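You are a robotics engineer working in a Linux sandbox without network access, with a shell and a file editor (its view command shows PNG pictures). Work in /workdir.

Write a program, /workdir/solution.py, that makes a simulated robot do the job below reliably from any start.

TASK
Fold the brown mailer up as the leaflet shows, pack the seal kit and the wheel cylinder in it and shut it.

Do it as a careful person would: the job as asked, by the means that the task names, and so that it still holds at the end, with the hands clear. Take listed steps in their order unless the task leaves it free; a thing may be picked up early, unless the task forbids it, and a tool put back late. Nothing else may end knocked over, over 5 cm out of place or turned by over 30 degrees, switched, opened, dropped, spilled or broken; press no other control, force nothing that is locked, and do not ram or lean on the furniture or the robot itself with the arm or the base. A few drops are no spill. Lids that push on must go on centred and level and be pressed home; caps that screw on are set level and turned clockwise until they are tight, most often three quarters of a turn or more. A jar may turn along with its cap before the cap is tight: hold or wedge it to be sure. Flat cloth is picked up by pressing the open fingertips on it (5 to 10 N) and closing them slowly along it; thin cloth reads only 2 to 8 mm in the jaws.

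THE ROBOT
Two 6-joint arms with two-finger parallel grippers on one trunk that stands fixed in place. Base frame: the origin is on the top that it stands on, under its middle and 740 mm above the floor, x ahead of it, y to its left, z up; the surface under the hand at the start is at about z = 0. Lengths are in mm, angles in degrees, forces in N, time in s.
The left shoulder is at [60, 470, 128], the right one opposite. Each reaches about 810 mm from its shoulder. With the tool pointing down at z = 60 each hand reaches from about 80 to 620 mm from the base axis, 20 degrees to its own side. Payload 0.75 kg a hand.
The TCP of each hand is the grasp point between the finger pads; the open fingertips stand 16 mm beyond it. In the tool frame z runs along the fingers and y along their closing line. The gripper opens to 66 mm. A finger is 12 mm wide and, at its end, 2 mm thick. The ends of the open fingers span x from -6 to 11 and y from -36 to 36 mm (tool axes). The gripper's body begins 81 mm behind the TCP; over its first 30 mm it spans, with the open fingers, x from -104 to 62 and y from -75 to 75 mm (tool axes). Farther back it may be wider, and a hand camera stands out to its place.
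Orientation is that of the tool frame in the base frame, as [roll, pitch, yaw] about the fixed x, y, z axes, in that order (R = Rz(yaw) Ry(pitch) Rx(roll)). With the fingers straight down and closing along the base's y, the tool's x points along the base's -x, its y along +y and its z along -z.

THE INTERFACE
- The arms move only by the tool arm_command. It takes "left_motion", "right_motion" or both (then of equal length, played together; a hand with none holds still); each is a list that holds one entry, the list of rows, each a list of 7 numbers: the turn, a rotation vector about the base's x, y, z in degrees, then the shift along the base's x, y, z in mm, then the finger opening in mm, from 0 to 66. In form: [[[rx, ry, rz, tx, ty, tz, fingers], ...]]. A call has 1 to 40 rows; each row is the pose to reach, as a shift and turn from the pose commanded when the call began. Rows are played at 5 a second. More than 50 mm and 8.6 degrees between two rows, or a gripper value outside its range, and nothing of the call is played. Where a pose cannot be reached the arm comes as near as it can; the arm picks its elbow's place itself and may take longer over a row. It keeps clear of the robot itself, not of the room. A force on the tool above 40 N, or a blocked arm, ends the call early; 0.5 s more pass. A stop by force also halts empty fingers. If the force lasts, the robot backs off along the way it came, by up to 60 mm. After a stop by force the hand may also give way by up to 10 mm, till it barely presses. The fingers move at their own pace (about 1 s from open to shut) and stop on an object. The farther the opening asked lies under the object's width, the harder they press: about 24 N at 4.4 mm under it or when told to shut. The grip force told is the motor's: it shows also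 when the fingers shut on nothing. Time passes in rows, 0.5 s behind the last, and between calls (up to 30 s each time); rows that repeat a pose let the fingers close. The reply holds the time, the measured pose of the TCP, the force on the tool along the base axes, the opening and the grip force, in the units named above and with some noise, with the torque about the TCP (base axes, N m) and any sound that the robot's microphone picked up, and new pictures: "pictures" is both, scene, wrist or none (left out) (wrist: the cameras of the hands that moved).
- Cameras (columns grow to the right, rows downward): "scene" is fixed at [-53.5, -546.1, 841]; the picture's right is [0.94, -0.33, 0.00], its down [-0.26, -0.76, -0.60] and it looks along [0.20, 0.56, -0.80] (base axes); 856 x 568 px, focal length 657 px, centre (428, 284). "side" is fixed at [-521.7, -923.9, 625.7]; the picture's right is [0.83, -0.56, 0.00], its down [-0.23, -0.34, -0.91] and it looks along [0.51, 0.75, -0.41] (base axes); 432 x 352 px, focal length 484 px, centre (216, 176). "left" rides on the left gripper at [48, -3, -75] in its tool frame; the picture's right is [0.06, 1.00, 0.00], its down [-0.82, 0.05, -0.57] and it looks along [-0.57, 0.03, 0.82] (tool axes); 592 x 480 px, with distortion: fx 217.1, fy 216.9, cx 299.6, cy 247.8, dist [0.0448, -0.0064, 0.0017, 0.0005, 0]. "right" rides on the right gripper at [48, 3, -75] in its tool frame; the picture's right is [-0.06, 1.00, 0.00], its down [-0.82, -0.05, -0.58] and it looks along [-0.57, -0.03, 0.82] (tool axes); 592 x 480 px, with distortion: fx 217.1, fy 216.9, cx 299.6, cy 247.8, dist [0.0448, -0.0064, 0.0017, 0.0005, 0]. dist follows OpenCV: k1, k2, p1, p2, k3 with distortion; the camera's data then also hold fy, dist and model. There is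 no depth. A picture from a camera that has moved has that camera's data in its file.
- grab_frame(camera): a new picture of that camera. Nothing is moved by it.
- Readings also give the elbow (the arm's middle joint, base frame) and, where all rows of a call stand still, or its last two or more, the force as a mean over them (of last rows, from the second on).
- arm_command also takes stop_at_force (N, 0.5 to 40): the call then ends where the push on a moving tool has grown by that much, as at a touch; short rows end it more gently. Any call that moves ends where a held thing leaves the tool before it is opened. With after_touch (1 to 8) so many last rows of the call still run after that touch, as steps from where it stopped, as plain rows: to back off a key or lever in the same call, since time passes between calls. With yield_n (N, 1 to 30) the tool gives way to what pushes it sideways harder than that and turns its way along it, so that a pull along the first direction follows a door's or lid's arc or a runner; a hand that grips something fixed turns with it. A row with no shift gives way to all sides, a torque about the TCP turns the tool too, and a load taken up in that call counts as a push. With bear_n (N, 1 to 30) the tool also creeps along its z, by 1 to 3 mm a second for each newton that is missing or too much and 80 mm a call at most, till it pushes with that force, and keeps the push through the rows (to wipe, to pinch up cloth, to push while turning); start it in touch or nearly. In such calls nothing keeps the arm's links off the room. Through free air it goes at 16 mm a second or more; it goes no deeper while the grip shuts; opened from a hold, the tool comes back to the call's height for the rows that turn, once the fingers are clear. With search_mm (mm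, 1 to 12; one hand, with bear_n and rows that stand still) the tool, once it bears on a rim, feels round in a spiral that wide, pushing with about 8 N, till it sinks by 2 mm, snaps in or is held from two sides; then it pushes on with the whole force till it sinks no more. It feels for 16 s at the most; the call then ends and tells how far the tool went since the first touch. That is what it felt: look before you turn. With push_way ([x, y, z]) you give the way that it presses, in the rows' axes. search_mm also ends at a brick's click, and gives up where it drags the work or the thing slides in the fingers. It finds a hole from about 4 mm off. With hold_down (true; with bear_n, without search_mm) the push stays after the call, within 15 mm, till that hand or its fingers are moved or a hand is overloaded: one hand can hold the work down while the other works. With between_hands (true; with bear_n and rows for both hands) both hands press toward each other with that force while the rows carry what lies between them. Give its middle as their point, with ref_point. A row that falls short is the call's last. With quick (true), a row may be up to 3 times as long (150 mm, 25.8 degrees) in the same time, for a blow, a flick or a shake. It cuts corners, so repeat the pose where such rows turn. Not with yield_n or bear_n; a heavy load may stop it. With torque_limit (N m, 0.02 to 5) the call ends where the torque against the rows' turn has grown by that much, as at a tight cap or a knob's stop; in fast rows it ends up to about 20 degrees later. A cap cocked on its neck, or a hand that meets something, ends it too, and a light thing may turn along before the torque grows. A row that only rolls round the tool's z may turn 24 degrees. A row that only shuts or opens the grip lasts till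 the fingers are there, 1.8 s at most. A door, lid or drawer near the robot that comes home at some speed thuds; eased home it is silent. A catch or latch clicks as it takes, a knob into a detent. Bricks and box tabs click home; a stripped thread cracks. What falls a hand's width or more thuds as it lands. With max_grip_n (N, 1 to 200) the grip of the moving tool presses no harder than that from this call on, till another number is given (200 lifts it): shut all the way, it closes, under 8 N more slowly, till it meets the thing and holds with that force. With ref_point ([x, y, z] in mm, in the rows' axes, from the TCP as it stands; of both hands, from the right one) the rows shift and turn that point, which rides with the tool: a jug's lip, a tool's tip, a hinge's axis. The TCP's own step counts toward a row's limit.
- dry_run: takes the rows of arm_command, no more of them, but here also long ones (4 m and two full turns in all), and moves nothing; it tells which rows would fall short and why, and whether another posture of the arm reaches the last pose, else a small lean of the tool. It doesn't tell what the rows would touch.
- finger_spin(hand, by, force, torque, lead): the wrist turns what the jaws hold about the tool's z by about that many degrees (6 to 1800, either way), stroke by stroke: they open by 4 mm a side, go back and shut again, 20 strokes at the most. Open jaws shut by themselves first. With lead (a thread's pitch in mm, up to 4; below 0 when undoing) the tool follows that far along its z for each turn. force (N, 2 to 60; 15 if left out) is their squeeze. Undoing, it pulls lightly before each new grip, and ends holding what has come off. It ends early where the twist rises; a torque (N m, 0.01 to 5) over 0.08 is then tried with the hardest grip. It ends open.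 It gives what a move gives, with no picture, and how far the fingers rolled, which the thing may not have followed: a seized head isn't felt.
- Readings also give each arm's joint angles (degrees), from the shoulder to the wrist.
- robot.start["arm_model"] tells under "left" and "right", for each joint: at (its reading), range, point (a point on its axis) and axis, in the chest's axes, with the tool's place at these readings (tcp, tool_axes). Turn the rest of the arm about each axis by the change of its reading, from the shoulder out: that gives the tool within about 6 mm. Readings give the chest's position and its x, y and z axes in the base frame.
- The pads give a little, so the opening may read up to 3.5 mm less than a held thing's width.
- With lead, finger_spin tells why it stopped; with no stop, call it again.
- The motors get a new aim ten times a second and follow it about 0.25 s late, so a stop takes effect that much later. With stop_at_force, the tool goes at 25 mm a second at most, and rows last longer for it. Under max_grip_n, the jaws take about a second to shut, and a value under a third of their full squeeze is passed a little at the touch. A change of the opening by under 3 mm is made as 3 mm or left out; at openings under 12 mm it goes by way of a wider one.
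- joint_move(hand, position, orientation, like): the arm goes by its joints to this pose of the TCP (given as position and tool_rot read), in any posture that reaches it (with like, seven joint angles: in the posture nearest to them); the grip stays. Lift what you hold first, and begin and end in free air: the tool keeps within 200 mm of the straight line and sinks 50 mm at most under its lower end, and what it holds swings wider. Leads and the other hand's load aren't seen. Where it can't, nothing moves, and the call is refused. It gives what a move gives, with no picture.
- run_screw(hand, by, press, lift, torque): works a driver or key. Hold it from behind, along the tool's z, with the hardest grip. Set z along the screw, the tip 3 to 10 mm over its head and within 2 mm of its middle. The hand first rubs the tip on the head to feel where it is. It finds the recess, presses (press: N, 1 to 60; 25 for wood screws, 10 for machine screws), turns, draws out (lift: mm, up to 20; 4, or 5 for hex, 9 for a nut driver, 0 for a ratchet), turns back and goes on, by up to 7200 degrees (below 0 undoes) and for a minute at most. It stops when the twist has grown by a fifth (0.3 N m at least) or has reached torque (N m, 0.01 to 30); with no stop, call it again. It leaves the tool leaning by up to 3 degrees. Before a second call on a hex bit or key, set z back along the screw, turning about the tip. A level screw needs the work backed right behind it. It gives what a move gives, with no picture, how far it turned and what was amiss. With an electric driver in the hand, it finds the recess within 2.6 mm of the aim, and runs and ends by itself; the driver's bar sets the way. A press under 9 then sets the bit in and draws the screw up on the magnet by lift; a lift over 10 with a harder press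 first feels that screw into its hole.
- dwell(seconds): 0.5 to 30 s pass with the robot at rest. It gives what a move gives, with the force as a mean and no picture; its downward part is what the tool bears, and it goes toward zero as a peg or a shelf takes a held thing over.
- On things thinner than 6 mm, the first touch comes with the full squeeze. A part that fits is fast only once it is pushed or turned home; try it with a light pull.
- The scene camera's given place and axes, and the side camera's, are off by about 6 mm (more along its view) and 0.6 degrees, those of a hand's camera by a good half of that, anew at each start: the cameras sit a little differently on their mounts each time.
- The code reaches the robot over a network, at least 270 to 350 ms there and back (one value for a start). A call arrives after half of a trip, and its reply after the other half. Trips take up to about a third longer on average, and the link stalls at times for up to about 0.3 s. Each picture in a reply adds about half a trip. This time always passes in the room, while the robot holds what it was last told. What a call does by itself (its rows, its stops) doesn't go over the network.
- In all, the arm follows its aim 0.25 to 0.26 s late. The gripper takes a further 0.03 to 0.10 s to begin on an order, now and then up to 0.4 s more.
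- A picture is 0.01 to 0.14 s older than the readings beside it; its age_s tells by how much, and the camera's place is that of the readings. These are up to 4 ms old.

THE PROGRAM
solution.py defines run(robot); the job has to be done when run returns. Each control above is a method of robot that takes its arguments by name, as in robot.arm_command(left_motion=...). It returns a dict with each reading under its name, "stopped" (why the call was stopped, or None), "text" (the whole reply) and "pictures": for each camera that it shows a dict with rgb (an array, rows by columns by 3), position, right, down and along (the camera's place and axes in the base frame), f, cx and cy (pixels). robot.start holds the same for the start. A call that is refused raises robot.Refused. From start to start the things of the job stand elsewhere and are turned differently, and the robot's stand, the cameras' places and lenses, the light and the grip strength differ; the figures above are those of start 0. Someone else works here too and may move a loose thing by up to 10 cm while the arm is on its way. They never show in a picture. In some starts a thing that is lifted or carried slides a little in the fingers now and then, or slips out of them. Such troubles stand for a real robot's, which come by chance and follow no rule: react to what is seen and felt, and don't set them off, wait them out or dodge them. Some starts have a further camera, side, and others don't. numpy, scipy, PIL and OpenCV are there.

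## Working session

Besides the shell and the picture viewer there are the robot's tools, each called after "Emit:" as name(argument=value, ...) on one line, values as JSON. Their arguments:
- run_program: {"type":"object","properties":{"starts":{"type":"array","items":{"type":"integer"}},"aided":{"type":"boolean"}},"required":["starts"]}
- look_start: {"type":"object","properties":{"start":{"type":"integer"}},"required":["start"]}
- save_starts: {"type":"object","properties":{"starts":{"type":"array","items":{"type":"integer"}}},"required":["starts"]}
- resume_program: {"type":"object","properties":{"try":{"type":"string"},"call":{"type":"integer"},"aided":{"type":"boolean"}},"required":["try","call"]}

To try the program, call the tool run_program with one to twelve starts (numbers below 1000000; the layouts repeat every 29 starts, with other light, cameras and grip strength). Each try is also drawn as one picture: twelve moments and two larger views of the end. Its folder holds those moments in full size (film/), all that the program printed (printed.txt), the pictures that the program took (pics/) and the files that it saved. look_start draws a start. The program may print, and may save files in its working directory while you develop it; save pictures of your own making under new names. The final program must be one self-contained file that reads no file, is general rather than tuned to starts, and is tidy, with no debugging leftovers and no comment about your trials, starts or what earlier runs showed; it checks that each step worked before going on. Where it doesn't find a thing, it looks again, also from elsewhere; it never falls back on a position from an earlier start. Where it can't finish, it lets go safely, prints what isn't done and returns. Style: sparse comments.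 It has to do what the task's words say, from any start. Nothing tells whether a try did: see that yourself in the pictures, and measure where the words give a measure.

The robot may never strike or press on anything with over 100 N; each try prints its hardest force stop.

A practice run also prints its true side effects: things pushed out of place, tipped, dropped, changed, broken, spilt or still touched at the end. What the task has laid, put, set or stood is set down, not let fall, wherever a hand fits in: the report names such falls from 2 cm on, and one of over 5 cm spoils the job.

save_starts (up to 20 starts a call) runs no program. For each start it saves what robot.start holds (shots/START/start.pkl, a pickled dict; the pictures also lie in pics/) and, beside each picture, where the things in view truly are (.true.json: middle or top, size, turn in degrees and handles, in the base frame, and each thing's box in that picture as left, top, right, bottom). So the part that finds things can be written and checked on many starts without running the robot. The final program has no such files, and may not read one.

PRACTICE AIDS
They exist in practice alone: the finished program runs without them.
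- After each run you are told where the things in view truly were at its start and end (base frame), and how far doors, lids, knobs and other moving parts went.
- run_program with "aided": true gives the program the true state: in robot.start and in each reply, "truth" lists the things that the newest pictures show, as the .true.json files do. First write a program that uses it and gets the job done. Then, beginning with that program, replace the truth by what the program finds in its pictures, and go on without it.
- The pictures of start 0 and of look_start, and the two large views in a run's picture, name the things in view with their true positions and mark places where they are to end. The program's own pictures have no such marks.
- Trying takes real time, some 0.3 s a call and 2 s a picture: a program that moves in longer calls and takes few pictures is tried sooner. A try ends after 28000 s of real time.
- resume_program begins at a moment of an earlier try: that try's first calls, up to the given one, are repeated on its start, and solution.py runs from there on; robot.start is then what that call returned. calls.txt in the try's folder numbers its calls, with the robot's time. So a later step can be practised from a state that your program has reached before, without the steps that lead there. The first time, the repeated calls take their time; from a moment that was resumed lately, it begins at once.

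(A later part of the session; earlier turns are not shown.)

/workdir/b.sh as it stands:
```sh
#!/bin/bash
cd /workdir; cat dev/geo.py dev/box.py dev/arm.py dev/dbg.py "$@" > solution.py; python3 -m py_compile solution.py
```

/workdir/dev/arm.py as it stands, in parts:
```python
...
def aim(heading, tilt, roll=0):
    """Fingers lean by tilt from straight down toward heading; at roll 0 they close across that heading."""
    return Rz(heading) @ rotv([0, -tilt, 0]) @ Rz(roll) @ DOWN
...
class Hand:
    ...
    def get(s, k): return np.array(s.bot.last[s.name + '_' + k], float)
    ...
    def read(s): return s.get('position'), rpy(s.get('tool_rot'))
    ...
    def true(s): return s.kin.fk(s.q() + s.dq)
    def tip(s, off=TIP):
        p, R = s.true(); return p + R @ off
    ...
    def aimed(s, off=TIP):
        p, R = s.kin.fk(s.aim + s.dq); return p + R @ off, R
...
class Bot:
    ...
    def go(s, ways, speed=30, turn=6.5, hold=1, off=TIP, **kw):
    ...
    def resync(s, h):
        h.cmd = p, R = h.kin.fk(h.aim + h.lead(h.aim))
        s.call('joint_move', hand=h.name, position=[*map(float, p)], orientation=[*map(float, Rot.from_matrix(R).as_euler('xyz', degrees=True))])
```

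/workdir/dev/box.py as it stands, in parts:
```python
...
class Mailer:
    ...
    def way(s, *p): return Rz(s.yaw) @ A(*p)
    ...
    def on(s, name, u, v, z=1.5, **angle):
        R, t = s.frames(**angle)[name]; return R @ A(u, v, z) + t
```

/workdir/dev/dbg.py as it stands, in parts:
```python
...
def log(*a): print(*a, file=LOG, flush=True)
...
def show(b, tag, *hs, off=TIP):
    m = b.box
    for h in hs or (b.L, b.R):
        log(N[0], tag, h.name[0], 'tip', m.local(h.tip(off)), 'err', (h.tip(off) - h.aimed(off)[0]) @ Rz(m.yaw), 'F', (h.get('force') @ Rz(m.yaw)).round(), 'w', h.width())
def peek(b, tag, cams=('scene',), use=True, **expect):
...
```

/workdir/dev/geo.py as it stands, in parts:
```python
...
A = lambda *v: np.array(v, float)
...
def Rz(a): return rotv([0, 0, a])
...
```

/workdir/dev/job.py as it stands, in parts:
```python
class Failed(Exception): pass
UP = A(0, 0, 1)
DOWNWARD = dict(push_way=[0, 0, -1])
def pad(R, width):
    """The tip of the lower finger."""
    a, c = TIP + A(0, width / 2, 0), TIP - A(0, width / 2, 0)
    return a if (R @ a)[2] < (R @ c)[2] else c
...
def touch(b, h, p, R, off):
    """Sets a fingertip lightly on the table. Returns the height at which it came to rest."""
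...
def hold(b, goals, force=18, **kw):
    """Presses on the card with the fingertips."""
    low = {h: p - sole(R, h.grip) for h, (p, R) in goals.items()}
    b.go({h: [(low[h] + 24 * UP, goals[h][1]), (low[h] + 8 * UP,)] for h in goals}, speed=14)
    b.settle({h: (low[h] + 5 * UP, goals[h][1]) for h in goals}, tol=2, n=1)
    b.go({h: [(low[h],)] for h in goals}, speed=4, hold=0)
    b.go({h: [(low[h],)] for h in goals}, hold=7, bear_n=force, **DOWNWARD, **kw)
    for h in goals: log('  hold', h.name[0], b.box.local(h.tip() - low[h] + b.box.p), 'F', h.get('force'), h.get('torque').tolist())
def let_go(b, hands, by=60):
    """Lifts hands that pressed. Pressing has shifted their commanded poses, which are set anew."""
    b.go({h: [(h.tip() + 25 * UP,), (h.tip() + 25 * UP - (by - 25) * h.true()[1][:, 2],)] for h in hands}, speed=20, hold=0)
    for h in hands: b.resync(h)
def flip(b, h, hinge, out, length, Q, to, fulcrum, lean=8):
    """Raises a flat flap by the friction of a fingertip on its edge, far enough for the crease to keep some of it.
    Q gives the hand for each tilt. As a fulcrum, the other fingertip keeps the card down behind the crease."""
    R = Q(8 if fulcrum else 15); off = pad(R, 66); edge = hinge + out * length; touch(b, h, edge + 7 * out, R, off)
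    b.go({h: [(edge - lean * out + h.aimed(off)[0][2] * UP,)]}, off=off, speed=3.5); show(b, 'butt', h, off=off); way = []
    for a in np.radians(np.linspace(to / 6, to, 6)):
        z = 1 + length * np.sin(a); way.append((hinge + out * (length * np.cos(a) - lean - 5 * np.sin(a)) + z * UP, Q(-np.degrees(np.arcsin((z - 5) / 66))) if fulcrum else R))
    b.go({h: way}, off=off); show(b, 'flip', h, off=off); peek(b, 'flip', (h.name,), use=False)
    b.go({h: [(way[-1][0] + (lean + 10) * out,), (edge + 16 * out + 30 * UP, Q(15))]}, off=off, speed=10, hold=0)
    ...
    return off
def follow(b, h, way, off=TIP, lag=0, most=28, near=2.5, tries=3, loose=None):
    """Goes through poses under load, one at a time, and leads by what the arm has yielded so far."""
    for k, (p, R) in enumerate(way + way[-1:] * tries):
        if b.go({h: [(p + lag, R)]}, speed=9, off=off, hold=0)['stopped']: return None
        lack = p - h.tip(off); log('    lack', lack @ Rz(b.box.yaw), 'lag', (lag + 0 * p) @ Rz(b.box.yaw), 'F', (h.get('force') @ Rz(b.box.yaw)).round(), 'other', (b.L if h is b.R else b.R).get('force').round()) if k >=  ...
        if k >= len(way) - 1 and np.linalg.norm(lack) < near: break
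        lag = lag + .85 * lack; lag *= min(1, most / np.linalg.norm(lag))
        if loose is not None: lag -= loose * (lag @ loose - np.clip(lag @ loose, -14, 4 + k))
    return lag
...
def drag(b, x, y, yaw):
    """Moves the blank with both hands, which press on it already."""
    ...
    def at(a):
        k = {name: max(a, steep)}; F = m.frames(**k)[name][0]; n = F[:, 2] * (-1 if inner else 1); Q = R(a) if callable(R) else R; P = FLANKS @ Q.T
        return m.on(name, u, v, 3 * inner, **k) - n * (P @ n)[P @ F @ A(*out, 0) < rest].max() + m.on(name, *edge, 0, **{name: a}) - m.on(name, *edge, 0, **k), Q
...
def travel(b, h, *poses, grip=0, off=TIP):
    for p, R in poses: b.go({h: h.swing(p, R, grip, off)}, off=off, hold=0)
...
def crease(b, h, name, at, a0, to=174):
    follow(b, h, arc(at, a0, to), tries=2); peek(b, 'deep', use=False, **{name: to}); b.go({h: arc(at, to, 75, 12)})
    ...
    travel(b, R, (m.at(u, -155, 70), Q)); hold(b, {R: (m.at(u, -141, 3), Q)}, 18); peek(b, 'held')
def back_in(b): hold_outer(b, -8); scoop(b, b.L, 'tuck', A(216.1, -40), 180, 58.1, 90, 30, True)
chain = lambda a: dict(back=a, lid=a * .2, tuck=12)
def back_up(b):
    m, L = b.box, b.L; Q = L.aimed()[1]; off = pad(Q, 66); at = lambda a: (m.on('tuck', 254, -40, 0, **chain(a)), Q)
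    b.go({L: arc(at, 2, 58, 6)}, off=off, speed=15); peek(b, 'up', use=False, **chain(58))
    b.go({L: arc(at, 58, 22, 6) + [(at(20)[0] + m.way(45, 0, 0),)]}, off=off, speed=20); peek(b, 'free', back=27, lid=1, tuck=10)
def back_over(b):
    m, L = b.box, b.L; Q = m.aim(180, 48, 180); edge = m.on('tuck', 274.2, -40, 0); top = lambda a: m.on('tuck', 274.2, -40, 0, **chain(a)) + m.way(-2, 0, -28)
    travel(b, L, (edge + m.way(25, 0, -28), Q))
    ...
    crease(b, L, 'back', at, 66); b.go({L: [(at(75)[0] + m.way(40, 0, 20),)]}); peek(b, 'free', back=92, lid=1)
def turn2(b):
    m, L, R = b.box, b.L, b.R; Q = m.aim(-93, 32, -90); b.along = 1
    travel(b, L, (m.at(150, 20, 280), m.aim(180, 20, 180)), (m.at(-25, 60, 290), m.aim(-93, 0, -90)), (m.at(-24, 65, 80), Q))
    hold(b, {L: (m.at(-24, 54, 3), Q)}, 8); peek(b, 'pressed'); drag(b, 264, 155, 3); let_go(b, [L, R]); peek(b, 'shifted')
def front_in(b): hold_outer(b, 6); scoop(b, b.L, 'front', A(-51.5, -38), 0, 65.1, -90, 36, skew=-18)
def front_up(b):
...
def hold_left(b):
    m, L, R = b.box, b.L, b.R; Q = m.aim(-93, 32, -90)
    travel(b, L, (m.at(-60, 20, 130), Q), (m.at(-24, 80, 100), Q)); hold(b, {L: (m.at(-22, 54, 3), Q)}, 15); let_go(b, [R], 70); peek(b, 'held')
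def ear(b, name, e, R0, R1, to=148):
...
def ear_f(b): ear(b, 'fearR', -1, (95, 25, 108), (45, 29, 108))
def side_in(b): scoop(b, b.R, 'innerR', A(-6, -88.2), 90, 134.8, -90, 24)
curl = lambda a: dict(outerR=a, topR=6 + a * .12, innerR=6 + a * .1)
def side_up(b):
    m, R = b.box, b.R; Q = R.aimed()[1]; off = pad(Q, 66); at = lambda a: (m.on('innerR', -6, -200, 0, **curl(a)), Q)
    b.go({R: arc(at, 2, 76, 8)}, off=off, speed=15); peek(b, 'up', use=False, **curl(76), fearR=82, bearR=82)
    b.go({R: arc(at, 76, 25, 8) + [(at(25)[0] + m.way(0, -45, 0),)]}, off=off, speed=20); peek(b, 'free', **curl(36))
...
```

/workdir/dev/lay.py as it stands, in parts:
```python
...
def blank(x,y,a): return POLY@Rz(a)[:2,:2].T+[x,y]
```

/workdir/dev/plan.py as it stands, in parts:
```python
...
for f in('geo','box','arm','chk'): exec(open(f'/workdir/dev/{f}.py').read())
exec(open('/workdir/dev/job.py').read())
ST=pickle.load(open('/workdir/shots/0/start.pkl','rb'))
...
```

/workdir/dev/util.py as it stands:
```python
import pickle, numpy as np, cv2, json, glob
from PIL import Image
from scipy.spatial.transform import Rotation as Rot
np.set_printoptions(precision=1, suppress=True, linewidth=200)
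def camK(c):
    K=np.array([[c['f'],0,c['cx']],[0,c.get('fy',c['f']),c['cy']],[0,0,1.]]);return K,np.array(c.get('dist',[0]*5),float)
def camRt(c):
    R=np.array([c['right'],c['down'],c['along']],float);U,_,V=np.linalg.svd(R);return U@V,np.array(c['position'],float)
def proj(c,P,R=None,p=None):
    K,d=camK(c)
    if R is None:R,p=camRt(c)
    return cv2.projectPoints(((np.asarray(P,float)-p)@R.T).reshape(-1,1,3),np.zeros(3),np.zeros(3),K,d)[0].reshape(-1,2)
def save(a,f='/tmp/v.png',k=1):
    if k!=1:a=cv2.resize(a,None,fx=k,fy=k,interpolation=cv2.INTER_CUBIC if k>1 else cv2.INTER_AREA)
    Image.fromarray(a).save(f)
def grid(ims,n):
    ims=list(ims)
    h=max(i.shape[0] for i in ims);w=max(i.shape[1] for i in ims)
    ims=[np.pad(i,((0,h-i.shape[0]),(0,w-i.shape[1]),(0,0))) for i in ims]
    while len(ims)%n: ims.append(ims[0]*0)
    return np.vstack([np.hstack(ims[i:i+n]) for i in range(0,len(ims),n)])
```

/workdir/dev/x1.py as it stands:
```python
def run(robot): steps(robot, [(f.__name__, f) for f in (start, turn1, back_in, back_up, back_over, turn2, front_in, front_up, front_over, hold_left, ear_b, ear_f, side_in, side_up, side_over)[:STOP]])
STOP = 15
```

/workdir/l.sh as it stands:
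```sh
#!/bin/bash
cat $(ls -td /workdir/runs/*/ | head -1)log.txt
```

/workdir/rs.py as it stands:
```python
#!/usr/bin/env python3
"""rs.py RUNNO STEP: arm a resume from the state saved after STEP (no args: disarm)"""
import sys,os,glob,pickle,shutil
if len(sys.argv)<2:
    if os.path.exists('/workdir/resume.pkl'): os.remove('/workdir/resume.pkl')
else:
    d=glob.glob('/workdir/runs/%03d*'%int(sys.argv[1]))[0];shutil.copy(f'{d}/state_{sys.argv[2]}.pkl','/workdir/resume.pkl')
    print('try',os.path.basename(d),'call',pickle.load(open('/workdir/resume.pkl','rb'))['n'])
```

```bash
cd /workdir; python3 - <<'E'
s=open('dev/job.py').read()
i=s.index("def turn2(b):");j=s.index("def front_in(b)")
s=s[:i]+'''def turn2(b):
    m, L, R = b.box, b.L, b.R; Q = m.aim(-90, 0, 30); b.along = .6
    travel(b, L, (m.at(150, 20, 280), m.aim(180, 20, 180)), (m.at(-70, 60, 290), Q), (m.at(-70, 60, 80), Q))
    hold(b, {L: (m.at(-70, 60, 3), Q)}, 8); peek(b, 'pressed'); drag(b, 264, 155, 3); let_go(b, [L, R]); peek(b, 'shifted')
'''+s[j:]
open('dev/job.py','w').write(s)
E
./b.sh dev/job.py dev/x1.py; ./rs.py; OWN=1 Q=1 ./mock.py 0 | tail -n +15
```

```text
pressed [ 8. 52. 84.] [ 48.  70. -90.] 
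moved [ 6. 54. 20.] [ 69.  36. -99.] lbox:6(block/lid)
shifted [ 6. 65. 20.] [ 62.  40. -92.] lbox:-1(block/tuck)
held [ 6. 65. 20.] [ 70.  35. -96.] lbox:-1(block/tuck)
before [-11.  64. -17.] [ 70.  35. -96.] lway:6(block/tuck)
flip [ -8.  61. -24.] [ 70.  35. -96.] 
let [-10.  59. -16.] [ 70.  35. -96.] 
up [-41.  57.   4.] [ 70.  35. -96.] lfix:5(block/polefoot)
free [-37.  67.  10.] [ 70.  35. -96.] lfix:22(block/pole)
ready [-58.  48. -47.] [ 70.  35. -96.] lfix:18(rail/polefoot) llow:10(block/table)
deep [-30.  41. -86.] [ 70.  35. -96.] 
free [-38.  58. -73.] [ 70.  35. -96.] hh:24(rail/block)
FAIL ValueError('unreachable left [237.8 215.5  52. ] [  38.6  -11.2  142.7   44.9   35.9 -175. ]') [('hold_left', 432, 'travel(b, L, (m.at(-60, 20, 130), Q), (m.at(-24, 80, 100), Q)); hold(b, {L: (m.at(-22, 54,'), ('hold', 333, 'b.go({h: [(low[h] + 24 * UP, goals[h][1]), (low[h] + 8 * UP,)] for h in goals}, speed=14)'), ('_traced', 259, 'r = _go(s, ways, *a, **k)')]
left [ -14.  -36.   62.  -58.   41. -175.] [ 92.  23. 157.  64. 114.  87.] maxstep [13.  7.  8. 10.  7. 12.]
right [ 42.   5.  51.   2.  22. -99.] [ 67.  55. 115.  73.  87.  36.] maxstep [3. 5. 7. 4. 7. 8.]
```

```bash
cd /workdir; python3 - <<'E'
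s=open('dev/job.py').read()
s=s.replace("Q = m.aim(-90, 0, 30); b.along = .6","Q = m.aim(-90, 0, -10); b.along = .7").replace("Q = m.aim(-93, 32, -90)\n","Q = m.aim(-95, 23, -86)\n").replace("(m.at(-22, 54, 3), Q)}, 15)","(m.at(-24, 54, 3), Q)}, 15)")
open('dev/job.py','w').write(s)
E
./b.sh dev/job.py dev/x1.py; ./rs.py; OWN=1 Q=1 ./mock.py 0 | tail -n +15
```

```text
pressed [ 8. 52. 44.] [ 48.  70. -90.] 
moved [  7.  53. -26.] [ 73.  31. -98.] 
shifted [  7.  64. -26.] [ 65.  35. -90.] 
held [  7.  64. -26.] [ 70.  35. -96.] 
before [-10.  65. -18.] [ 70.  35. -96.] 
flip [ -7.  61. -25.] [ 70.  35. -96.] 
let [ -9.  59. -17.] [ 70.  35. -96.] 
up [-40.  57.   3.] [ 70.  35. -96.] lfix:5(block/polefoot)
free [-36.  67.   9.] [ 70.  35. -96.] lfix:22(block/pole)
ready [-57.  48. -48.] [ 70.  35. -96.] lfix:18(rail/polefoot) llow:10(block/table)
deep [-30.  41. -87.] [ 70.  35. -96.] 
free [-37.  58. -74.] [ 70.  35. -96.] hh:24(rail/block)
held [  49.   37. -172.] [ 62.  40. -89.] lbox:-7(finger/front)
ready [  49.   37. -172.] [-70.  22. -81.] rway:12(block/innerR) rwp:10(/) rlow:11(block/table) lbox:-7(finger/front)
over [  49.   37. -172.] [ -36.   41. -107.] lbox:-7(finger/front)
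free [  49.   37. -172.] [-59.  30. -84.] lbox:-7(finger/front)
ready [  49.   37. -172.] [  18.   37. -139.] lbox:-4(finger/fearL)
over [  49.   37. -172.] [-20.  45. -64.] lbox:-4(finger/fearL)
free [  49.   37. -172.] [   3.   34. -107.] lbox:-7(finger/front)
before [  49.   37. -172.] [11. 61. 57.] lbox:-7(finger/front)
flip [  49.   37. -172.] [10. 60. 60.] lbox:-7(finger/front)
let [  49.   37. -172.] [12. 53. 55.] lbox:-7(finger/front)
up [  49.   37. -172.] [30. 45. 49.] lbox:-7(finger/front)
free [  49.   37. -172.] [50. 36. 18.] lbox:-7(finger/front)
ready [  49.   37. -172.] [ -13.   50. -103.] rway:2(tip/innerR) lbox:-7(finger/front)
push [  49.   37. -172.] [ -12.   66. -101.] lbox:-7(finger/front) rbox:-0(finger/innerR)
roll50 [  49.   37. -172.] [ -11.   67. -101.] lbox:-7(finger/front)
roll90 [  49.   37. -172.] [ -11.   62. -100.] lbox:-7(finger/front)
roll120 [  49.   37. -172.] [-12.  59. -99.] lbox:-7(finger/front)
roll150 [  49.   37. -172.] [-13.  63. -98.] lbox:-7(finger/front)
roll165 [  49.   37. -172.] [-14.  69. -98.] lbox:-7(finger/front) rbox:-1(finger/front)
roll172 [  49.   37. -172.] [-15.  71. -98.] lbox:-7(finger/front) rbox:-2(finger/front)
pinch [  49.   37. -172.] [-15.  74. -97.] lbox:-7(finger/front) rbox:-7(finger/innerR)
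open [  49.   37. -172.] [-15.  74. -97.] lbox:-7(finger/front) rbox:-3(finger/front)
mock ok
left [ -14.  -35.   62.  -57.   37. -174.] [ 92.  23. 157.  64. 114.  74.] maxstep [13.  7.  8. 10.  7. 12.]
right [  42.   -1.   51.  -78.   20. -144.] [ 75.  55. 116.  73.  87.  60.] maxstep [ 3.  6.  7. 17.  7. 17.]
```

```bash
cd /workdir; python3 - <<'E'
s=open('dev/job.py').read()
s=s.replace("Q = m.aim(-95, 23, -86)\n","Q = m.aim(-93, 22, -84)\n").replace("(m.at(-24, 80, 100), Q)); hold(b, {L: (m.at(-22, 54, 3), Q)}, 15)","").replace("(m.at(-24, 80, 100), Q)); hold(b, {L: (m.at(-24, 54, 3), Q)}, 15)","(m.at(-18, 80, 100), Q)); hold(b, {L: (m.at(-17, 48, 3), Q)}, 15)").replace("drag(b, 264, 155, 3)","drag(b, 266, 158, 5)")
open('dev/job.py','w').write(s)
E
./b.sh dev/job.py dev/x1.py; ./rs.py; OWN=1 Q=1 ./mock.py 0 | tail -n +20 | head -20
```

```text
flip [ -7.  61. -23.] [ 67.  38. -96.] 
let [ -9.  59. -15.] [ 67.  38. -96.] 
up [-40.  58.   4.] [ 67.  38. -96.] lfix:9(block/polefoot)
free [-35.  68.  10.] [ 67.  38. -96.] lfix:18(block/pole)
ready [-56.  49. -48.] [ 67.  38. -96.] lfix:18(block/polefoot) llow:10(block/table)
deep [-30.  41. -85.] [ 67.  38. -96.] 
free [-37.  59. -73.] [ 67.  38. -96.] hh:24(rail/block)
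held [  45.   36. -161.] [ 60.  43. -89.] lbox:-3(finger/fearL)
ready [  45.   36. -161.] [-67.  20. -86.] rway:12(block/innerR) rwp:7(/) rlow:11(block/table) lbox:-3(finger/fearL) rbox:1(finger/bearR)
over [  45.   36. -161.] [ -35.   40. -110.] rwp:11(/) lbox:-3(finger/fearL)
free [  45.   36. -161.] [-58.  28. -88.] lbox:-3(finger/fearL)
ready [  45.   36. -161.] [  20.   38. -144.] lbox:-0(finger/fearL)
over [  45.   36. -161.] [-18.  45. -67.] lbox:-0(finger/fearL)
free [  45.   36. -161.] [   6.   34. -113.] lbox:-3(finger/fearL)
before [  45.   36. -161.] [12. 62. 53.] lbox:-3(finger/fearL)
flip [  45.   36. -161.] [11. 61. 57.] lbox:-3(finger/fearL)
let [  45.   36. -161.] [13. 54. 52.] lbox:-3(finger/fearL)
up [  45.   36. -161.] [31. 47. 46.] lbox:-3(finger/fearL)
free [  45.   36. -161.] [51. 39. 16.] lbox:-3(finger/fearL)
ready [  45.   36. -161.] [ -12.   49. -108.] rway:2(tip/innerR) lbox:-3(finger/fearL)
```

Emit:
run_program(starts=[0], aided=true)

```text
start 0: the program ran to its end; ended at 111 s after 73 calls; force stops 0; side effects: parcel right side is still touched; picture: runs/047_start0/film.png
truly, at the start (base frame, mm): brown mailer middle [159.0, 145.0, 2.0], turned -79.0 degrees; seal kit middle [77.0, -302.0, 20.0], turned 164.0 degrees; brown mailer inside top [163.0, 146.0, 3.0], turned -79.0 degrees; wheel cylinder middle [104.0, -210.0, 25.0], turned 164.0 degrees; brown mailer right lid wing middle [341.0, 77.0, 2.0], turned to 0.0 degrees (shut 90.0, open 0.0); brown mailer right back ear middle [260.0, 55.0, 2.0], turned to 0.0 degrees (shut 90.0, open 0.0); brown mailer lid middle [322.0, 176.0, 2.0], turned to -0.0 degrees (shut 90.0, open 0.0); brown mailer tuck flap middle [399.0, 191.0, 2.0], turned to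 -0.0 degrees (shut 90.0, open 0.0); brown mailer back wall middle [241.0, 161.0, 2.0], turned to -0.0 degrees (shut 90.0, open 0.0); blue shorts middle [345.0, -374.0, 33.0], its own corners (two of the hem, then the upper outer ends) [[337.0, -426.0, 1.0], [454.0, -421.0, 1.0], [468.0, -313.0, 3.0], [319.0, -286.0, 3.0]], the middle of its top edge [424.0, -358.0, 1.0], 18% lying open; box leaflet middle [577.0, 127.0, 133.0], turned -96.0 degrees; brown mailer right outer wall middle [182.0, 26.0, 2.0], turned to -0.0 degrees (shut 90.0, open 0.0); brown mailer right wall top middle [188.0, -9.0, 2.0], turned to -0.0 degrees (shut 90.0, open 0.0); brown mailer right inner wall middle [195.0, -43.0, 2.0], turned to -0.0 degrees (shut 90.0, open 0.0); brown mailer left lid wing middle [303.0, 275.0, 2.0], turned to 0.0 degrees (shut 90.0, open 0.0); brown mailer left back ear middle [220.0, 266.0, 2.0], turned to 0.0 degrees (shut 90.0, open 0.0)
truly, at the end (base frame, mm): brown mailer middle [108.0, 176.0, 2.0], turned -31.0 degrees; seal kit middle [77.0, -302.0, 20.0], turned 164.0 degrees; brown mailer inside top [110.0, 180.0, 3.0], turned -31.0 degrees; wheel cylinder middle [104.0, -210.0, 25.0], turned 164.0 degrees; brown mailer right outer wall middle [212.0, 115.0, 1.0], turned to -0.1 degrees (shut 90.0, open 0.0); brown mailer right wall top middle [243.0, 96.0, 1.0], turned to 0.7 degrees (shut 90.0, open 0.0); brown mailer right inner wall middle [273.0, 78.0, 2.0], turned to -0.0 degrees (shut 90.0, open 0.0); brown mailer tuck flap middle [233.0, 387.0, 2.0], turned to 0.0 degrees (shut 90.0, open 0.0); brown mailer right back ear middle [242.0, 192.0, 2.0], turned to 0.1 degrees (shut 90.0, open 0.0); brown mailer right front ear middle [158.0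, 50.0, 2.0], turned to 0.1 degrees (shut 90.0, open 0.0); brown mailer lid middle [193.0, 320.0, 2.0], turned to -0.0 degrees (shut 90.0, open 0.0); brown mailer right lid wing middle [279.0, 268.0, 2.0], turned to 0.3 degrees (shut 90.0, open 0.0); brown mailer back wall middle [151.0, 249.0, 2.0], turned to 0.0 degrees (shut 90.0, open 0.0); brown mailer front wall middle [65.0, 104.0, 2.0], turned to 0.2 degrees (shut 90.0, open 0.0); brown mailer left lid wing middle [106.0, 371.0, 2.0], turned to 0.2 degrees (shut 90.0, open 0.0); brown mailer left back ear middle [58.0, 302.0, 2.0], turned to 0.2 degrees (shut 90.0, open 0.0)
truly, parts that move: brown mailer right lid wing turns from 90 (shut) to 0 (open) degrees: 0 at the start, 0 to 0.3 on the way, 0.3 at the end; brown mailer right back ear turns from 90 (shut) to 0 (open) degrees: 0 at the start, 0 to 0.1 on the way, 0.1 at the end; brown mailer lid turns from 90 (shut) to 0 (open) degrees: -0 at the start, -0.1 to 0.3 on the way, -0 at the end; brown mailer tuck flap turns from 90 (shut) to 0 (open) degrees: -0 at the start, -0.9 to 0.1 on the way, 0 at the end; brown mailer back wall turns from 90 (shut) to 0 (open) degrees: -0 at the start, -0 to 0.1 on the way, 0 at the end; brown mailer right outer wall turns from 90 (shut) to 0 (open) degrees: -0 at the start, -0.1 to -0 on the way, -0.1 at the end; brown mailer right wall top turns from 90 (shut) to 0 (open) degrees: -0 at the start, -0 to 0.7 on the way, 0.7 at the end; brown mailer right inner wall turns from 90 (shut) to 0 (open) degrees: -0 at the start, -0 to -0 on the way, -0 at the end
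```

```bash
cd /workdir; ./l.sh | cut -c1-200 | head -70; ./v.py w=400 n=4 flip_left
```

```text
== start
1 start t 0.0 ([159.0, 145.0, 2.0], 11.0, 0) 
== turn1
  hold l [-0.1 -0.6  0.8] F [-0.4  1.  18.1] [0.48, 0.33, -0.01]
  hold r [ 1.2  2.  -0.9] F [ 1.5 -2.  11.7] [-0.1, 0.29, 0.26]
7 pressed t 12.7 ([159.0, 145.0, 2.0], 11.0, 0) 
8 moved l tip [ -3.1 171.1   4.5] err [  5.2 -12.5   1.5] F [ 10. -12.  16.] w 0.0
8 moved r tip [ 80.2 -22.7   8.3] err [ 3.   2.5 -0.7] F [-11. -16.  10.] w 0.0
9 moved t 17.5 ([122.0, 201.0, 2.0], 49.0, 0) 
10 moved l tip [86.3 82.6  4.6] err [ -5.1 -12.4   1.6] F [ -5. -17.  13.] w 0.0
10 moved r tip [  50.1 -125.5    8.2] err [ 4.   0.1 -0.8] F [-19.  -7.  10.] w 0.0
11 moved t 19.4 ([124.0, 209.0, 2.0], 53.0, 0) 
15 shifted t 23.7 ([122.0, 209.0, 2.0], 52.0, 0) 
== back_in
  hold r [ 5.3  4.6 -1.1] F [-2.5 -5.  17.8] [-0.18, 0.17, 0.27]
21 held t 33.2 ([122.0, 210.0, 2.0], 52.0, 0) 
23 before t 36.0 ([122.0, 210.0, 2.0], 52.0, 0) 
  touch l z -0.1 give 0.27 pen 3.4 F [-3.5  2.  24.4]
28 butt l tip [275.5 -41.3   0.5] err [ 9.2 -1.4  3.7] F [17. -6.  2.] w 65.9
29 flip l tip [256.  -39.8  29.6] err [ 0.1  0.2 -0.5] F [ 3. -1.  4.] w 65.9
30 flip t 47.8 ([119.0, 203.0, 2.0], 54.0, 0) 
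32 let t 50.8 ([119.0, 204.0, 2.0], 54.0, 0) 
  touch l z 0.0 give 0.26 pen 3.5 F [-2.   4.  22.8]
37 butt l tip [274.2 -41.3   0.5] err [ 8.  -1.3  3.7] F [13. -7.  0.] w 65.9
38 flip l tip [255.3 -40.8  30.5] err [-0.6 -0.8  0.5] F [2. 9. 0.] w 65.9
39 flip t 61.8 ([116.0, 198.0, 2.0], 55.0, 0) 
41 let t 64.8 ([116.0, 198.0, 2.0], 55.0, 0) 
  touch l z 0.1 give 0.26 pen 3.6 F [ 1.   3.3 20. ]
47 butt l tip [273.7 -43.5   0.8] err [ 7.5 -3.6  4. ] F [14. -7. -1.] w 65.9
48 flip l tip [255.2 -42.1  31.3] err [-0.7 -2.1  1.3] F [3. 7. 1.] w 65.9
49 flip t 77.2 ([113.0, 191.0, 2.0], 56.0, 0) 
51 let t 80.1 ([113.0, 191.0, 2.0], 56.0, 0) 
  touch l z 0.1 give 0.25 pen 3.6 F [-4.5  4.3 27.1]
57 butt l tip [274.8 -40.3   0.6] err [ 8.6 -0.3  3.9] F [17. -6.  4.] w 65.9
58 flip l tip [256.8 -40.4  30. ] err [ 0.9 -0.4 -0.1] F [5. 8. 4.] w 65.3
59 flip t 92.2 ([110.0, 183.0, 2.0], 58.0, 0) 
61 let t 95.2 ([110.0, 184.0, 2.0], 58.0, 0) 
  touch l z 0.0 give 0.24 pen 3.5 F [-3.7  1.9 23.8]
66 butt l tip [274.4 -41.1   0.6] err [ 8.1 -1.1  3.9] F [15. -4.  5.] w 65.9
67 flip l tip [256.3 -39.6  30. ] err [ 0.4  0.4 -0. ] F [4. 7. 2.] w 65.9
68 flip t 106.2 ([108.0, 176.0, 2.0], 59.0, 0) 
70 let t 109.1 ([108.0, 176.0, 2.0], 59.0, 0) 
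FAILED not raised
73 failed t 109.1 ([108.0, 176.0, 2.0], 59.0, 0) 
```

View /tmp/v.png

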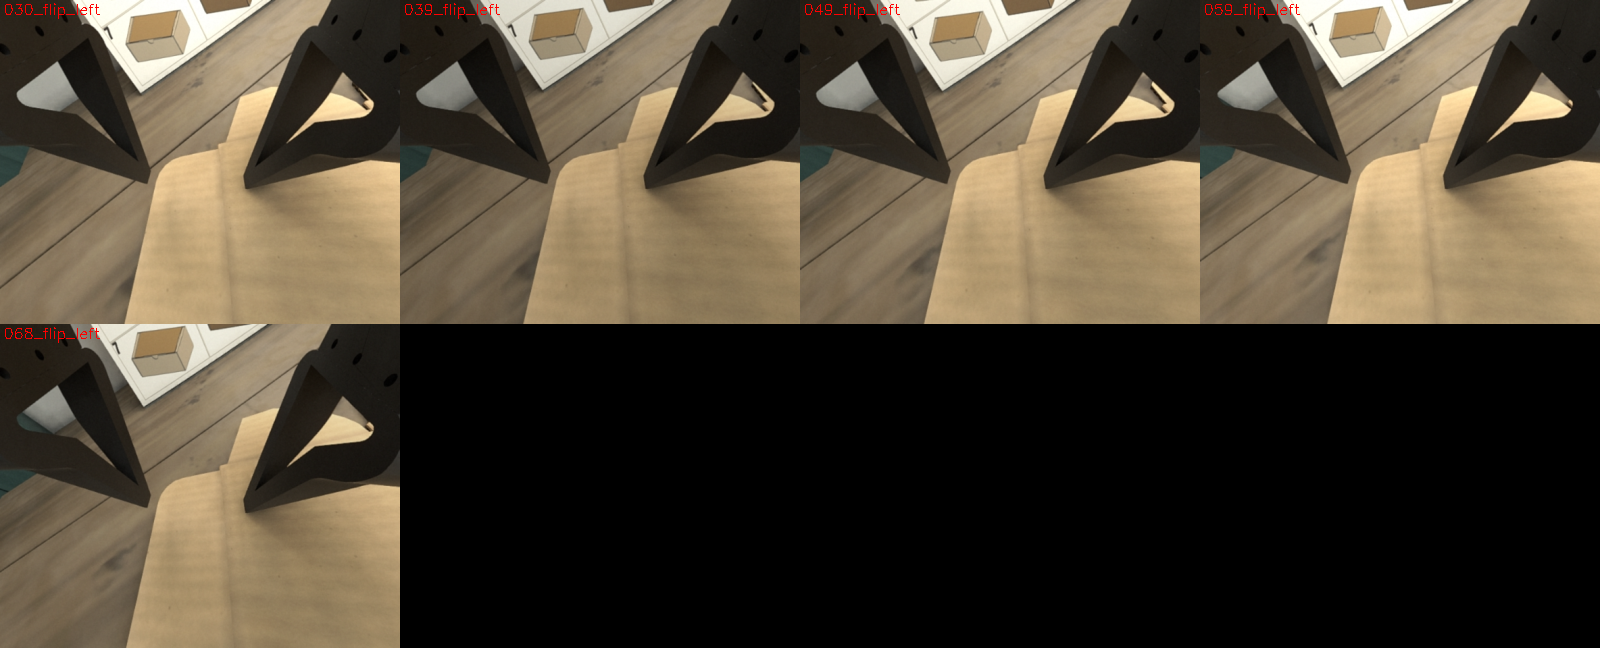

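```bash
cd /workdir
python3 - <<'E'
s=open('dev/job.py').read()
i=s.index("def flip(b");j=s.index("def follow(b")
s=s[:i]+'''def flip(b, h, hinge, out, length, Q, to):
    """Bends a flat flap up: one fingertip presses on the card by the crease, the jaws draw the other against the flap's edge,
    and the hand turns about the crease. Q gives the hand for each tilt."""
    off = pad(Q(15), 66); edge = hinge + out * length; touch(b, h, edge + 6 * out, Q(6), off); z = h.aimed(off)[0][2] * UP
    b.go({h: [(edge - 4 * out + z,)]}, off=off, speed=3.5); show(b, 'butt', h, off=off)
    b.go({h: [(h.tip(off) * A(1, 1, 0) - out + z, Q(2))]}, off=off, hold=6, bear_n=18, **DOWNWARD); show(b, 'down', h, off=off)
    b.go({h: [(None, None, 45)]}, hold=5, max_grip_n=9); show(b, 'nip', h, off=off); log('  grip', h.get('gripper_force'))
    p, R = h.true(); pivot = (hinge + 1.5 * UP - p) @ R
    b.go({h: [(None, Q(2 - to))]}, off=pivot, turn=3, bear_n=13, **DOWNWARD); show(b, 'flip', h, off=pivot); log('  grip', h.get('gripper_force')); peek(b, 'flip', (h.name,), use=False)
    b.go({h: [(None, None, 66)]}, hold=1, max_grip_n=200)
    b.go({h: [(h.tip(pivot) + 12 * UP + 6 * out,), (hinge + 35 * UP + 14 * out, Q(0))]}, off=pivot, speed=12, hold=0); b.resync(h)
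def scoop(b, h, name, at, heading, length, roll, to=36, skew=0, tilt=40):
    """Gets the lower finger under the edge of a flat flap; at is a point of the crease nearest to that edge."""
    m = b.box; Q = lambda t: m.aim(heading, t, roll); off = pad(Q(15), 66); out = lambda: -m.way(*Rz(heading)[:, 0]); flat = at - length * Rz(heading)[:2, 0]
    travel(b, h, (m.at(*flat, 70) + 10 * out(), Q(6)), grip=66, off=off); peek(b, 'before', (h.name,))
    for k in range(3):
        flip(b, h, m.at(*at, 0), out(), length, Q, to); peek(b, 'let', (h.name,), **{name: 13})
        if m.on(name, *flat, 0)[2] > 7: break
    else: raise Failed('not raised')
    edge = m.on(name, *flat, 0) * A(1, 1, 0); R = m.aim(heading + skew, tilt, roll); touch(b, h, edge + 9 * out(), R, off)
    b.go({h: [(edge - 17 * out() + (h.aimed(off)[0][2] + 2) * UP,)]}, off=off, speed=6); show(b, 'under', h, off=off)
    return off
'''+s[j:]
s=s.replace("180, 58.1, 90, 30, True)","180, 58.1, 90)").replace("65.1, -90, 36, skew=-18)","65.1, -90, skew=-18)").replace("'innerR', A(-6, -88.2), 90, 134.8, -90, 24)","'innerR', A(-25, -160), 90, 63, -90)")
s=s.replace("m.on('innerR', -6, -200, 0, **curl(a))","m.on('innerR', -25, -200, 0, **curl(a))")
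open('dev/job.py','w').write(s)
E
./b.sh dev/job.py dev/x1.py; ./rs.py; OWN=1 ./mock.py 0 | cut -c1-150 | sed -n '5,60p' | grep -v "lbox:-[0-9](finger/fearL)$" | grep -v "^[a-z0-9]* $"; ./rs.py 47 turn1
```

```text
flip lbox:-2(finger/lid)
up lway:-1(tip/tuck)
down lbox:4(cam/lid)
deep hh:23(rail/rail)
flip hh:-10(block/block) lbox:-19(forearm/tuck)
let hh:-9(block/block)
up lfix:12(block/polefoot)
free lfix:18(block/pole)
ready lfix:18(block/polefoot) llow:10(block/table)
free hh:23(rail/block)
ready rway:12(block/innerR) rwp:7(/) rlow:11(block/table) lbox:-3(finger/fearL) rbox:1(finger/bearR)
flip lbox:-3(finger/fearL) rbox:-15(block/wingR)
push lbox:-3(finger/fearL) rbox:-1(finger/innerR)
roll165 hh:20(rail/rail) lbox:-3(finger/fearL) rbox:-1(finger/front)
roll172 hh:20(rail/rail) lbox:-3(finger/fearL) rbox:-2(finger/front)
pinch hh:20(rail/rail) lbox:-3(finger/fearL) rbox:-7(finger/innerR)
open lbox:-3(finger/fearL) rbox:-3(finger/front)
mock ok
left [ -14.  -35.   62.  -57.   35. -162.] [ 91.  23. 157.  64. 114.  74.] maxstep [12.  7.  8.  9.  7. 11.]
right [  42.    1.   32.  -76.   17. -149.] [ 75.  61. 117.  73. 118.  71.] maxstep [ 3.  7. 10. 15.  9. 16.]
try 047_start0 call 15
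```

```bash
cd /workdir; python3 - <<'E'
s=open('dev/job.py').read()
i=s.index("def scoop(b");j=s.index("def follow(b")
s=s[:i]+'''def raise_edge(b, h, name, at, heading, length, roll, to=36):
    """at is a point of the flap's crease."""
    m = b.box; Q = lambda t: m.aim(heading, t, roll); off = pad(Q(15), 66); out = lambda: -m.way(*Rz(heading)[:, 0]); flat = at - length * Rz(heading)[:2, 0]
    travel(b, h, (m.at(*flat, 60) + 10 * out(), Q(6)), grip=66, off=off); peek(b, 'before', (h.name,))
    for k in range(3):
        flip(b, h, m.at(*at, 0), out(), length, Q, to); peek(b, 'let', (h.name,), **{name: 13})
        if m.on(name, *flat, 0)[2] > 7: return
    raise Failed('not raised')
def scoop(b, h, name, flat, heading, roll, skew=0, tilt=40):
    """Gets the lower finger under the raised edge of a flap."""
    m = b.box; R = m.aim(heading + skew, tilt, roll); off = pad(R, 66); out = -m.way(*Rz(heading)[:, 0])
    edge = m.on(name, *flat, 0) * A(1, 1, 0); travel(b, h, (edge + 12 * out + 60 * UP, R), grip=66, off=off); touch(b, h, edge + 9 * out, R, off)
    b.go({h: [(edge - 17 * out + (h.aimed(off)[0][2] + 2) * UP,)]}, off=off, speed=6); show(b, 'under', h, off=off)
def flips(b):
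    raise_edge(b, b.L, 'innerR', A(0, -160), 90, 63, 90)
    raise_edge(b, b.L, 'front', A(-51.5, -38), 0, 65.1, -90)
    raise_edge(b, b.L, 'tuck', A(216.1, -40), 180, 58.1, 90)
'''+s[j:]
s=s.replace("scoop(b, b.L, 'tuck', A(216.1, -40), 180, 58.1, 90)","scoop(b, b.L, 'tuck', (274.2, -40), 180, 90)").replace("scoop(b, b.L, 'front', A(-51.5, -38), 0, 65.1, -90, skew=-18)","scoop(b, b.L, 'front', (-116.6, -38), 0, -90, skew=-18)").replace("scoop(b, b.R, 'innerR', A(-25, -160), 90, 63, -90)","scoop(b, b.R, 'innerR', (-6, -223), 90, -90)")
s=s.replace("m.on('innerR', -25, -200, 0, **curl(a))","m.on('innerR', -6, -200, 0, **curl(a))")
s=s.replace("(start, turn1, back_in","(start, turn1, flips, back_in").replace("STOP = 15","STOP = 16")
s=s.replace("def flips(b):\n","def flips(b):\n    travel(b, b.R, (A(300, -150, 150), aim(90, 20, 0)))\n")
open('dev/job.py','w').write(s)
E
./b.sh dev/job.py dev/x1.py; ./rs.py; OWN=1 ./mock.py 0 | cut -c1-150 | sed -n '5,60p' | grep -v "lbox:-[0-9](finger/fearL)$" | grep -v "^[a-z0-9]* $"; ./rs.py 47 turn1
```

```text
up lway:-2(tip/tuck)
down lbox:4(cam/lid)
deep hh:23(rail/rail)
up lfix:11(block/polefoot)
free lfix:19(block/pole)
ready lfix:18(block/polefoot) llow:10(block/table)
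free hh:24(rail/block)
ready rway:12(block/innerR) rwp:7(/) rlow:11(block/table) lbox:-2(finger/fearL) rbox:1(finger/bearR)
ready lbox:0(finger/fearL)
over lbox:0(finger/fearL)
push lbox:-2(finger/fearL) rbox:-1(finger/innerR)
roll165 hh:20(rail/rail) lbox:-2(finger/fearL) rbox:-1(finger/front)
roll172 hh:19(rail/rail) lbox:-2(finger/fearL) rbox:-2(finger/front)
pinch hh:19(rail/rail) lbox:-2(finger/fearL) rbox:-7(finger/innerR)
open lbox:-2(finger/fearL) rbox:-3(finger/front)
mock ok
left [ -13.  -33.   62.  -61.   31. -158.] [ 93.  23. 157.  62. 111.  76.] maxstep [16.  7.  8.  9.  7. 15.]
right [  42.    2.   51.  -76.   17. -149.] [ 74.  55. 115.  73.  87.  46.] maxstep [ 3.  6.  7. 12.  7. 10.]
try 047_start0 call 15
```

Emit:
resume_program(try="047_start0", call=15, aided=true)

```text
start 0: the program ran to its end; ended at 58 s after 18 calls; force stops 1, the hardest at 50 N; side effects: none; picture: runs/048_start0/film.png
truly, at the start (base frame, mm): brown mailer middle [159.0, 145.0, 2.0], turned -79.0 degrees; seal kit middle [77.0, -302.0, 20.0], turned 164.0 degrees; brown mailer inside top [163.0, 146.0, 3.0], turned -79.0 degrees; wheel cylinder middle [104.0, -210.0, 25.0], turned 164.0 degrees; brown mailer right lid wing middle [341.0, 77.0, 2.0], turned to 0.0 degrees (shut 90.0, open 0.0); brown mailer right back ear middle [260.0, 55.0, 2.0], turned to 0.0 degrees (shut 90.0, open 0.0); brown mailer lid middle [322.0, 176.0, 2.0], turned to -0.0 degrees (shut 90.0, open 0.0); brown mailer tuck flap middle [399.0, 191.0, 2.0], turned to -0.0 degrees (shut 90.0, open 0.0); brown mailer back wall middle [241.0, 161.0, 2.0], turned to -0.0 degrees (shut 90.0, open 0.0); blue shorts middle [345.0, -374.0, 33.0], its own corners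 (two of the hem, then the upper outer ends) [[337.0, -426.0, 1.0], [454.0, -421.0, 1.0], [468.0, -313.0, 3.0], [319.0, -286.0, 3.0]], the middle of its top edge [424.0, -358.0, 1.0], 18% lying open; box leaflet middle [577.0, 127.0, 133.0], turned -96.0 degrees; brown mailer right outer wall middle [182.0, 26.0, 2.0], turned to -0.0 degrees (shut 90.0, open 0.0); brown mailer right wall top middle [188.0, -9.0, 2.0], turned to -0.0 degrees (shut 90.0, open 0.0); brown mailer right inner wall middle [195.0, -43.0, 2.0], turned to -0.0 degrees (shut 90.0, open 0.0); brown mailer left lid wing middle [303.0, 275.0, 2.0], turned to 0.0 degrees (shut 90.0, open 0.0); brown mailer left back ear middle [220.0, 266.0, 2.0], turned to 0.0 degrees (shut 90.0, open 0.0)
truly, at the end (base frame, mm): brown mailer middle [112.0, 199.0, 2.0], turned -32.0 degrees; seal kit middle [77.0, -302.0, 20.0], turned 164.0 degrees; brown mailer inside top [114.0, 203.0, 3.0], turned -32.0 degrees; wheel cylinder middle [104.0, -210.0, 25.0], turned 164.0 degrees; brown mailer right wall top middle [245.0, 115.0, 2.0], turned to 0.7 degrees (shut 90.0, open 0.0); brown mailer right outer wall middle [214.0, 134.0, 2.0], turned to -0.0 degrees (shut 90.0, open 0.0); brown mailer right inner wall middle [274.0, 97.0, 2.0], turned to -0.0 degrees (shut 90.0, open 0.0); brown mailer tuck flap middle [244.0, 406.0, 2.0], turned to -0.0 degrees (shut 90.0, open 0.0); brown mailer right front ear middle [159.0, 72.0, 2.0], turned to 0.0 degrees (shut 90.0, open 0.0); brown mailer right back ear middle [247.0, 211.0, 2.0], turned to 0.1 degrees (shut 90.0, open 0.0); brown mailer lid middle [201.0, 340.0, 2.0], turned to 0.0 degrees (shut 90.0, open 0.0); brown mailer right lid wing middle [286.0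, 286.0, 2.0], turned to 0.3 degrees (shut 90.0, open 0.0); brown mailer front wall middle [67.0, 129.0, 2.0], turned to 0.3 degrees (shut 90.0, open 0.0); brown mailer back wall middle [157.0, 270.0, 2.0], turned to 0.0 degrees (shut 90.0, open 0.0); brown mailer left lid wing middle [116.0, 394.0, 2.0], turned to 0.2 degrees (shut 90.0, open 0.0); brown mailer left front ear middle [-23.0, 187.0, 2.0], turned to 0.3 degrees (shut 90.0, open 0.0)
truly, parts that move: brown mailer right lid wing turns from 90 (shut) to 0 (open) degrees: 0 at the start, 0 to 0.3 on the way, 0.3 at the end; brown mailer right back ear turns from 90 (shut) to 0 (open) degrees: 0 at the start, 0 to 0.1 on the way, 0.1 at the end; brown mailer lid turns from 90 (shut) to 0 (open) degrees: -0 at the start, -0 to 0.1 on the way, 0 at the end; brown mailer tuck flap turns from 90 (shut) to 0 (open) degrees: -0 at the start, -0 to -0 on the way, -0 at the end; brown mailer back wall turns from 90 (shut) to 0 (open) degrees: -0 at the start, -0 to -0 on the way, 0 at the end; brown mailer right outer wall turns from 90 (shut) to 0 (open) degrees: -0 at the start, -0.1 to -0 on the way, -0 at the end; brown mailer right wall top turns from 90 (shut) to 0 (open) degrees: -0 at the start, -0 to 0.7 on the way, 0.7 at the end; brown mailer right inner wall turns from 90 (shut) to 0 (open) degrees: -0 at the start, -0 to -0 on the way, -0 at the end
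```

```bash
cd /workdir; ./l.sh | cut -c1-250 | head -70; ./v.py w=500 n=3 before_left failed_left failed_scene
```

```text
== back_in
  hold r [ 6.3  5.4 -1.4] F [-2.1 -4.1 18.9] [-0.22, 0.18, 0.28]
20 held t 31.9 ([122.0, 212.0, 2.0], 52.0, 0) 
  touch l z -0.6 give 0.28 pen 2.9 F [ 3.5  4.9 14.9]
25 under l tip [262.  -40.7   1.4] err [ 4.8 -0.7  1.6] F [13. -8. -2.] w 65.9
== back_up
27 up t 47.3 ([112.0, 199.0, 2.0], 58.0, 0) 
29 free t 52.3 ([112.0, 199.0, 2.0], 58.0, 0) 
== back_over
30 >> stopped in row 16 (left hand): the force on the tool passed its limit at 50 N (the readings are from after the stop); the commanded pose is now the measured one
FAILED stop
33 failed t 56.8 ([112.0, 199.0, 2.0], 58.0, 0) 
```

View /tmp/v.png

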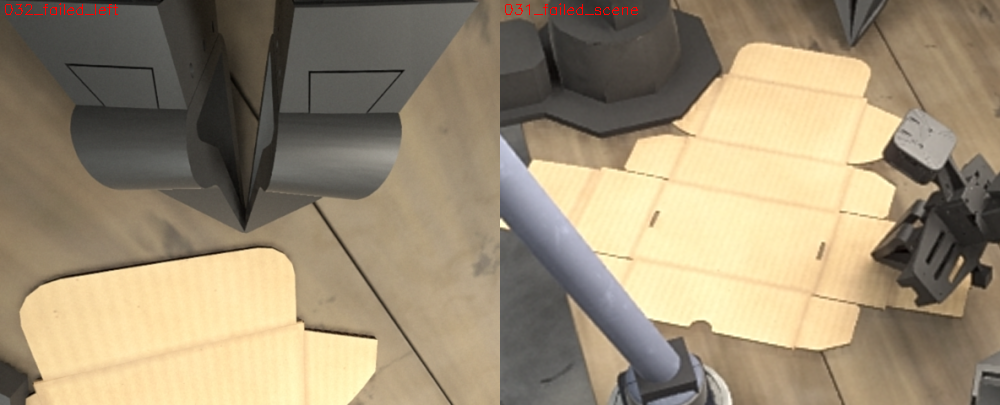

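```bash
cd /workdir; sed -i 's/(start, turn1, back_in/(start, turn1, flips, back_in/; s/STOP = 15/STOP = 16/' dev/x1.py
python3 - <<'E'
s=open('dev/job.py').read()
s=s.replace("peek(b, 'free', back=27, lid=1, tuck=10)\n","peek(b, 'free', back=27, lid=1, tuck=10)\n    if m.angle['back'] < 15: raise Failed('back')\n")
open('dev/job.py','w').write(s)
E
./b.sh dev/job.py dev/x1.py; ./rs.py; OWN=1 ./mock.py 0 | cut -c1-150 | sed -n '5,18p'; ./rs.py 47 turn1
```

```text
before 
flip lbox:-4(finger/topR)
let 
before lway:1(tip/innerR)
flip lbox:1(finger/front)
let 
before lway:8(tip/front)
flip lbox:-3(finger/lid)
let 
held 
up lway:9(tip/tuck)
free 
up lway:-1(tip/tuck)
down lbox:3(cam/lid)
try 047_start0 call 15
```

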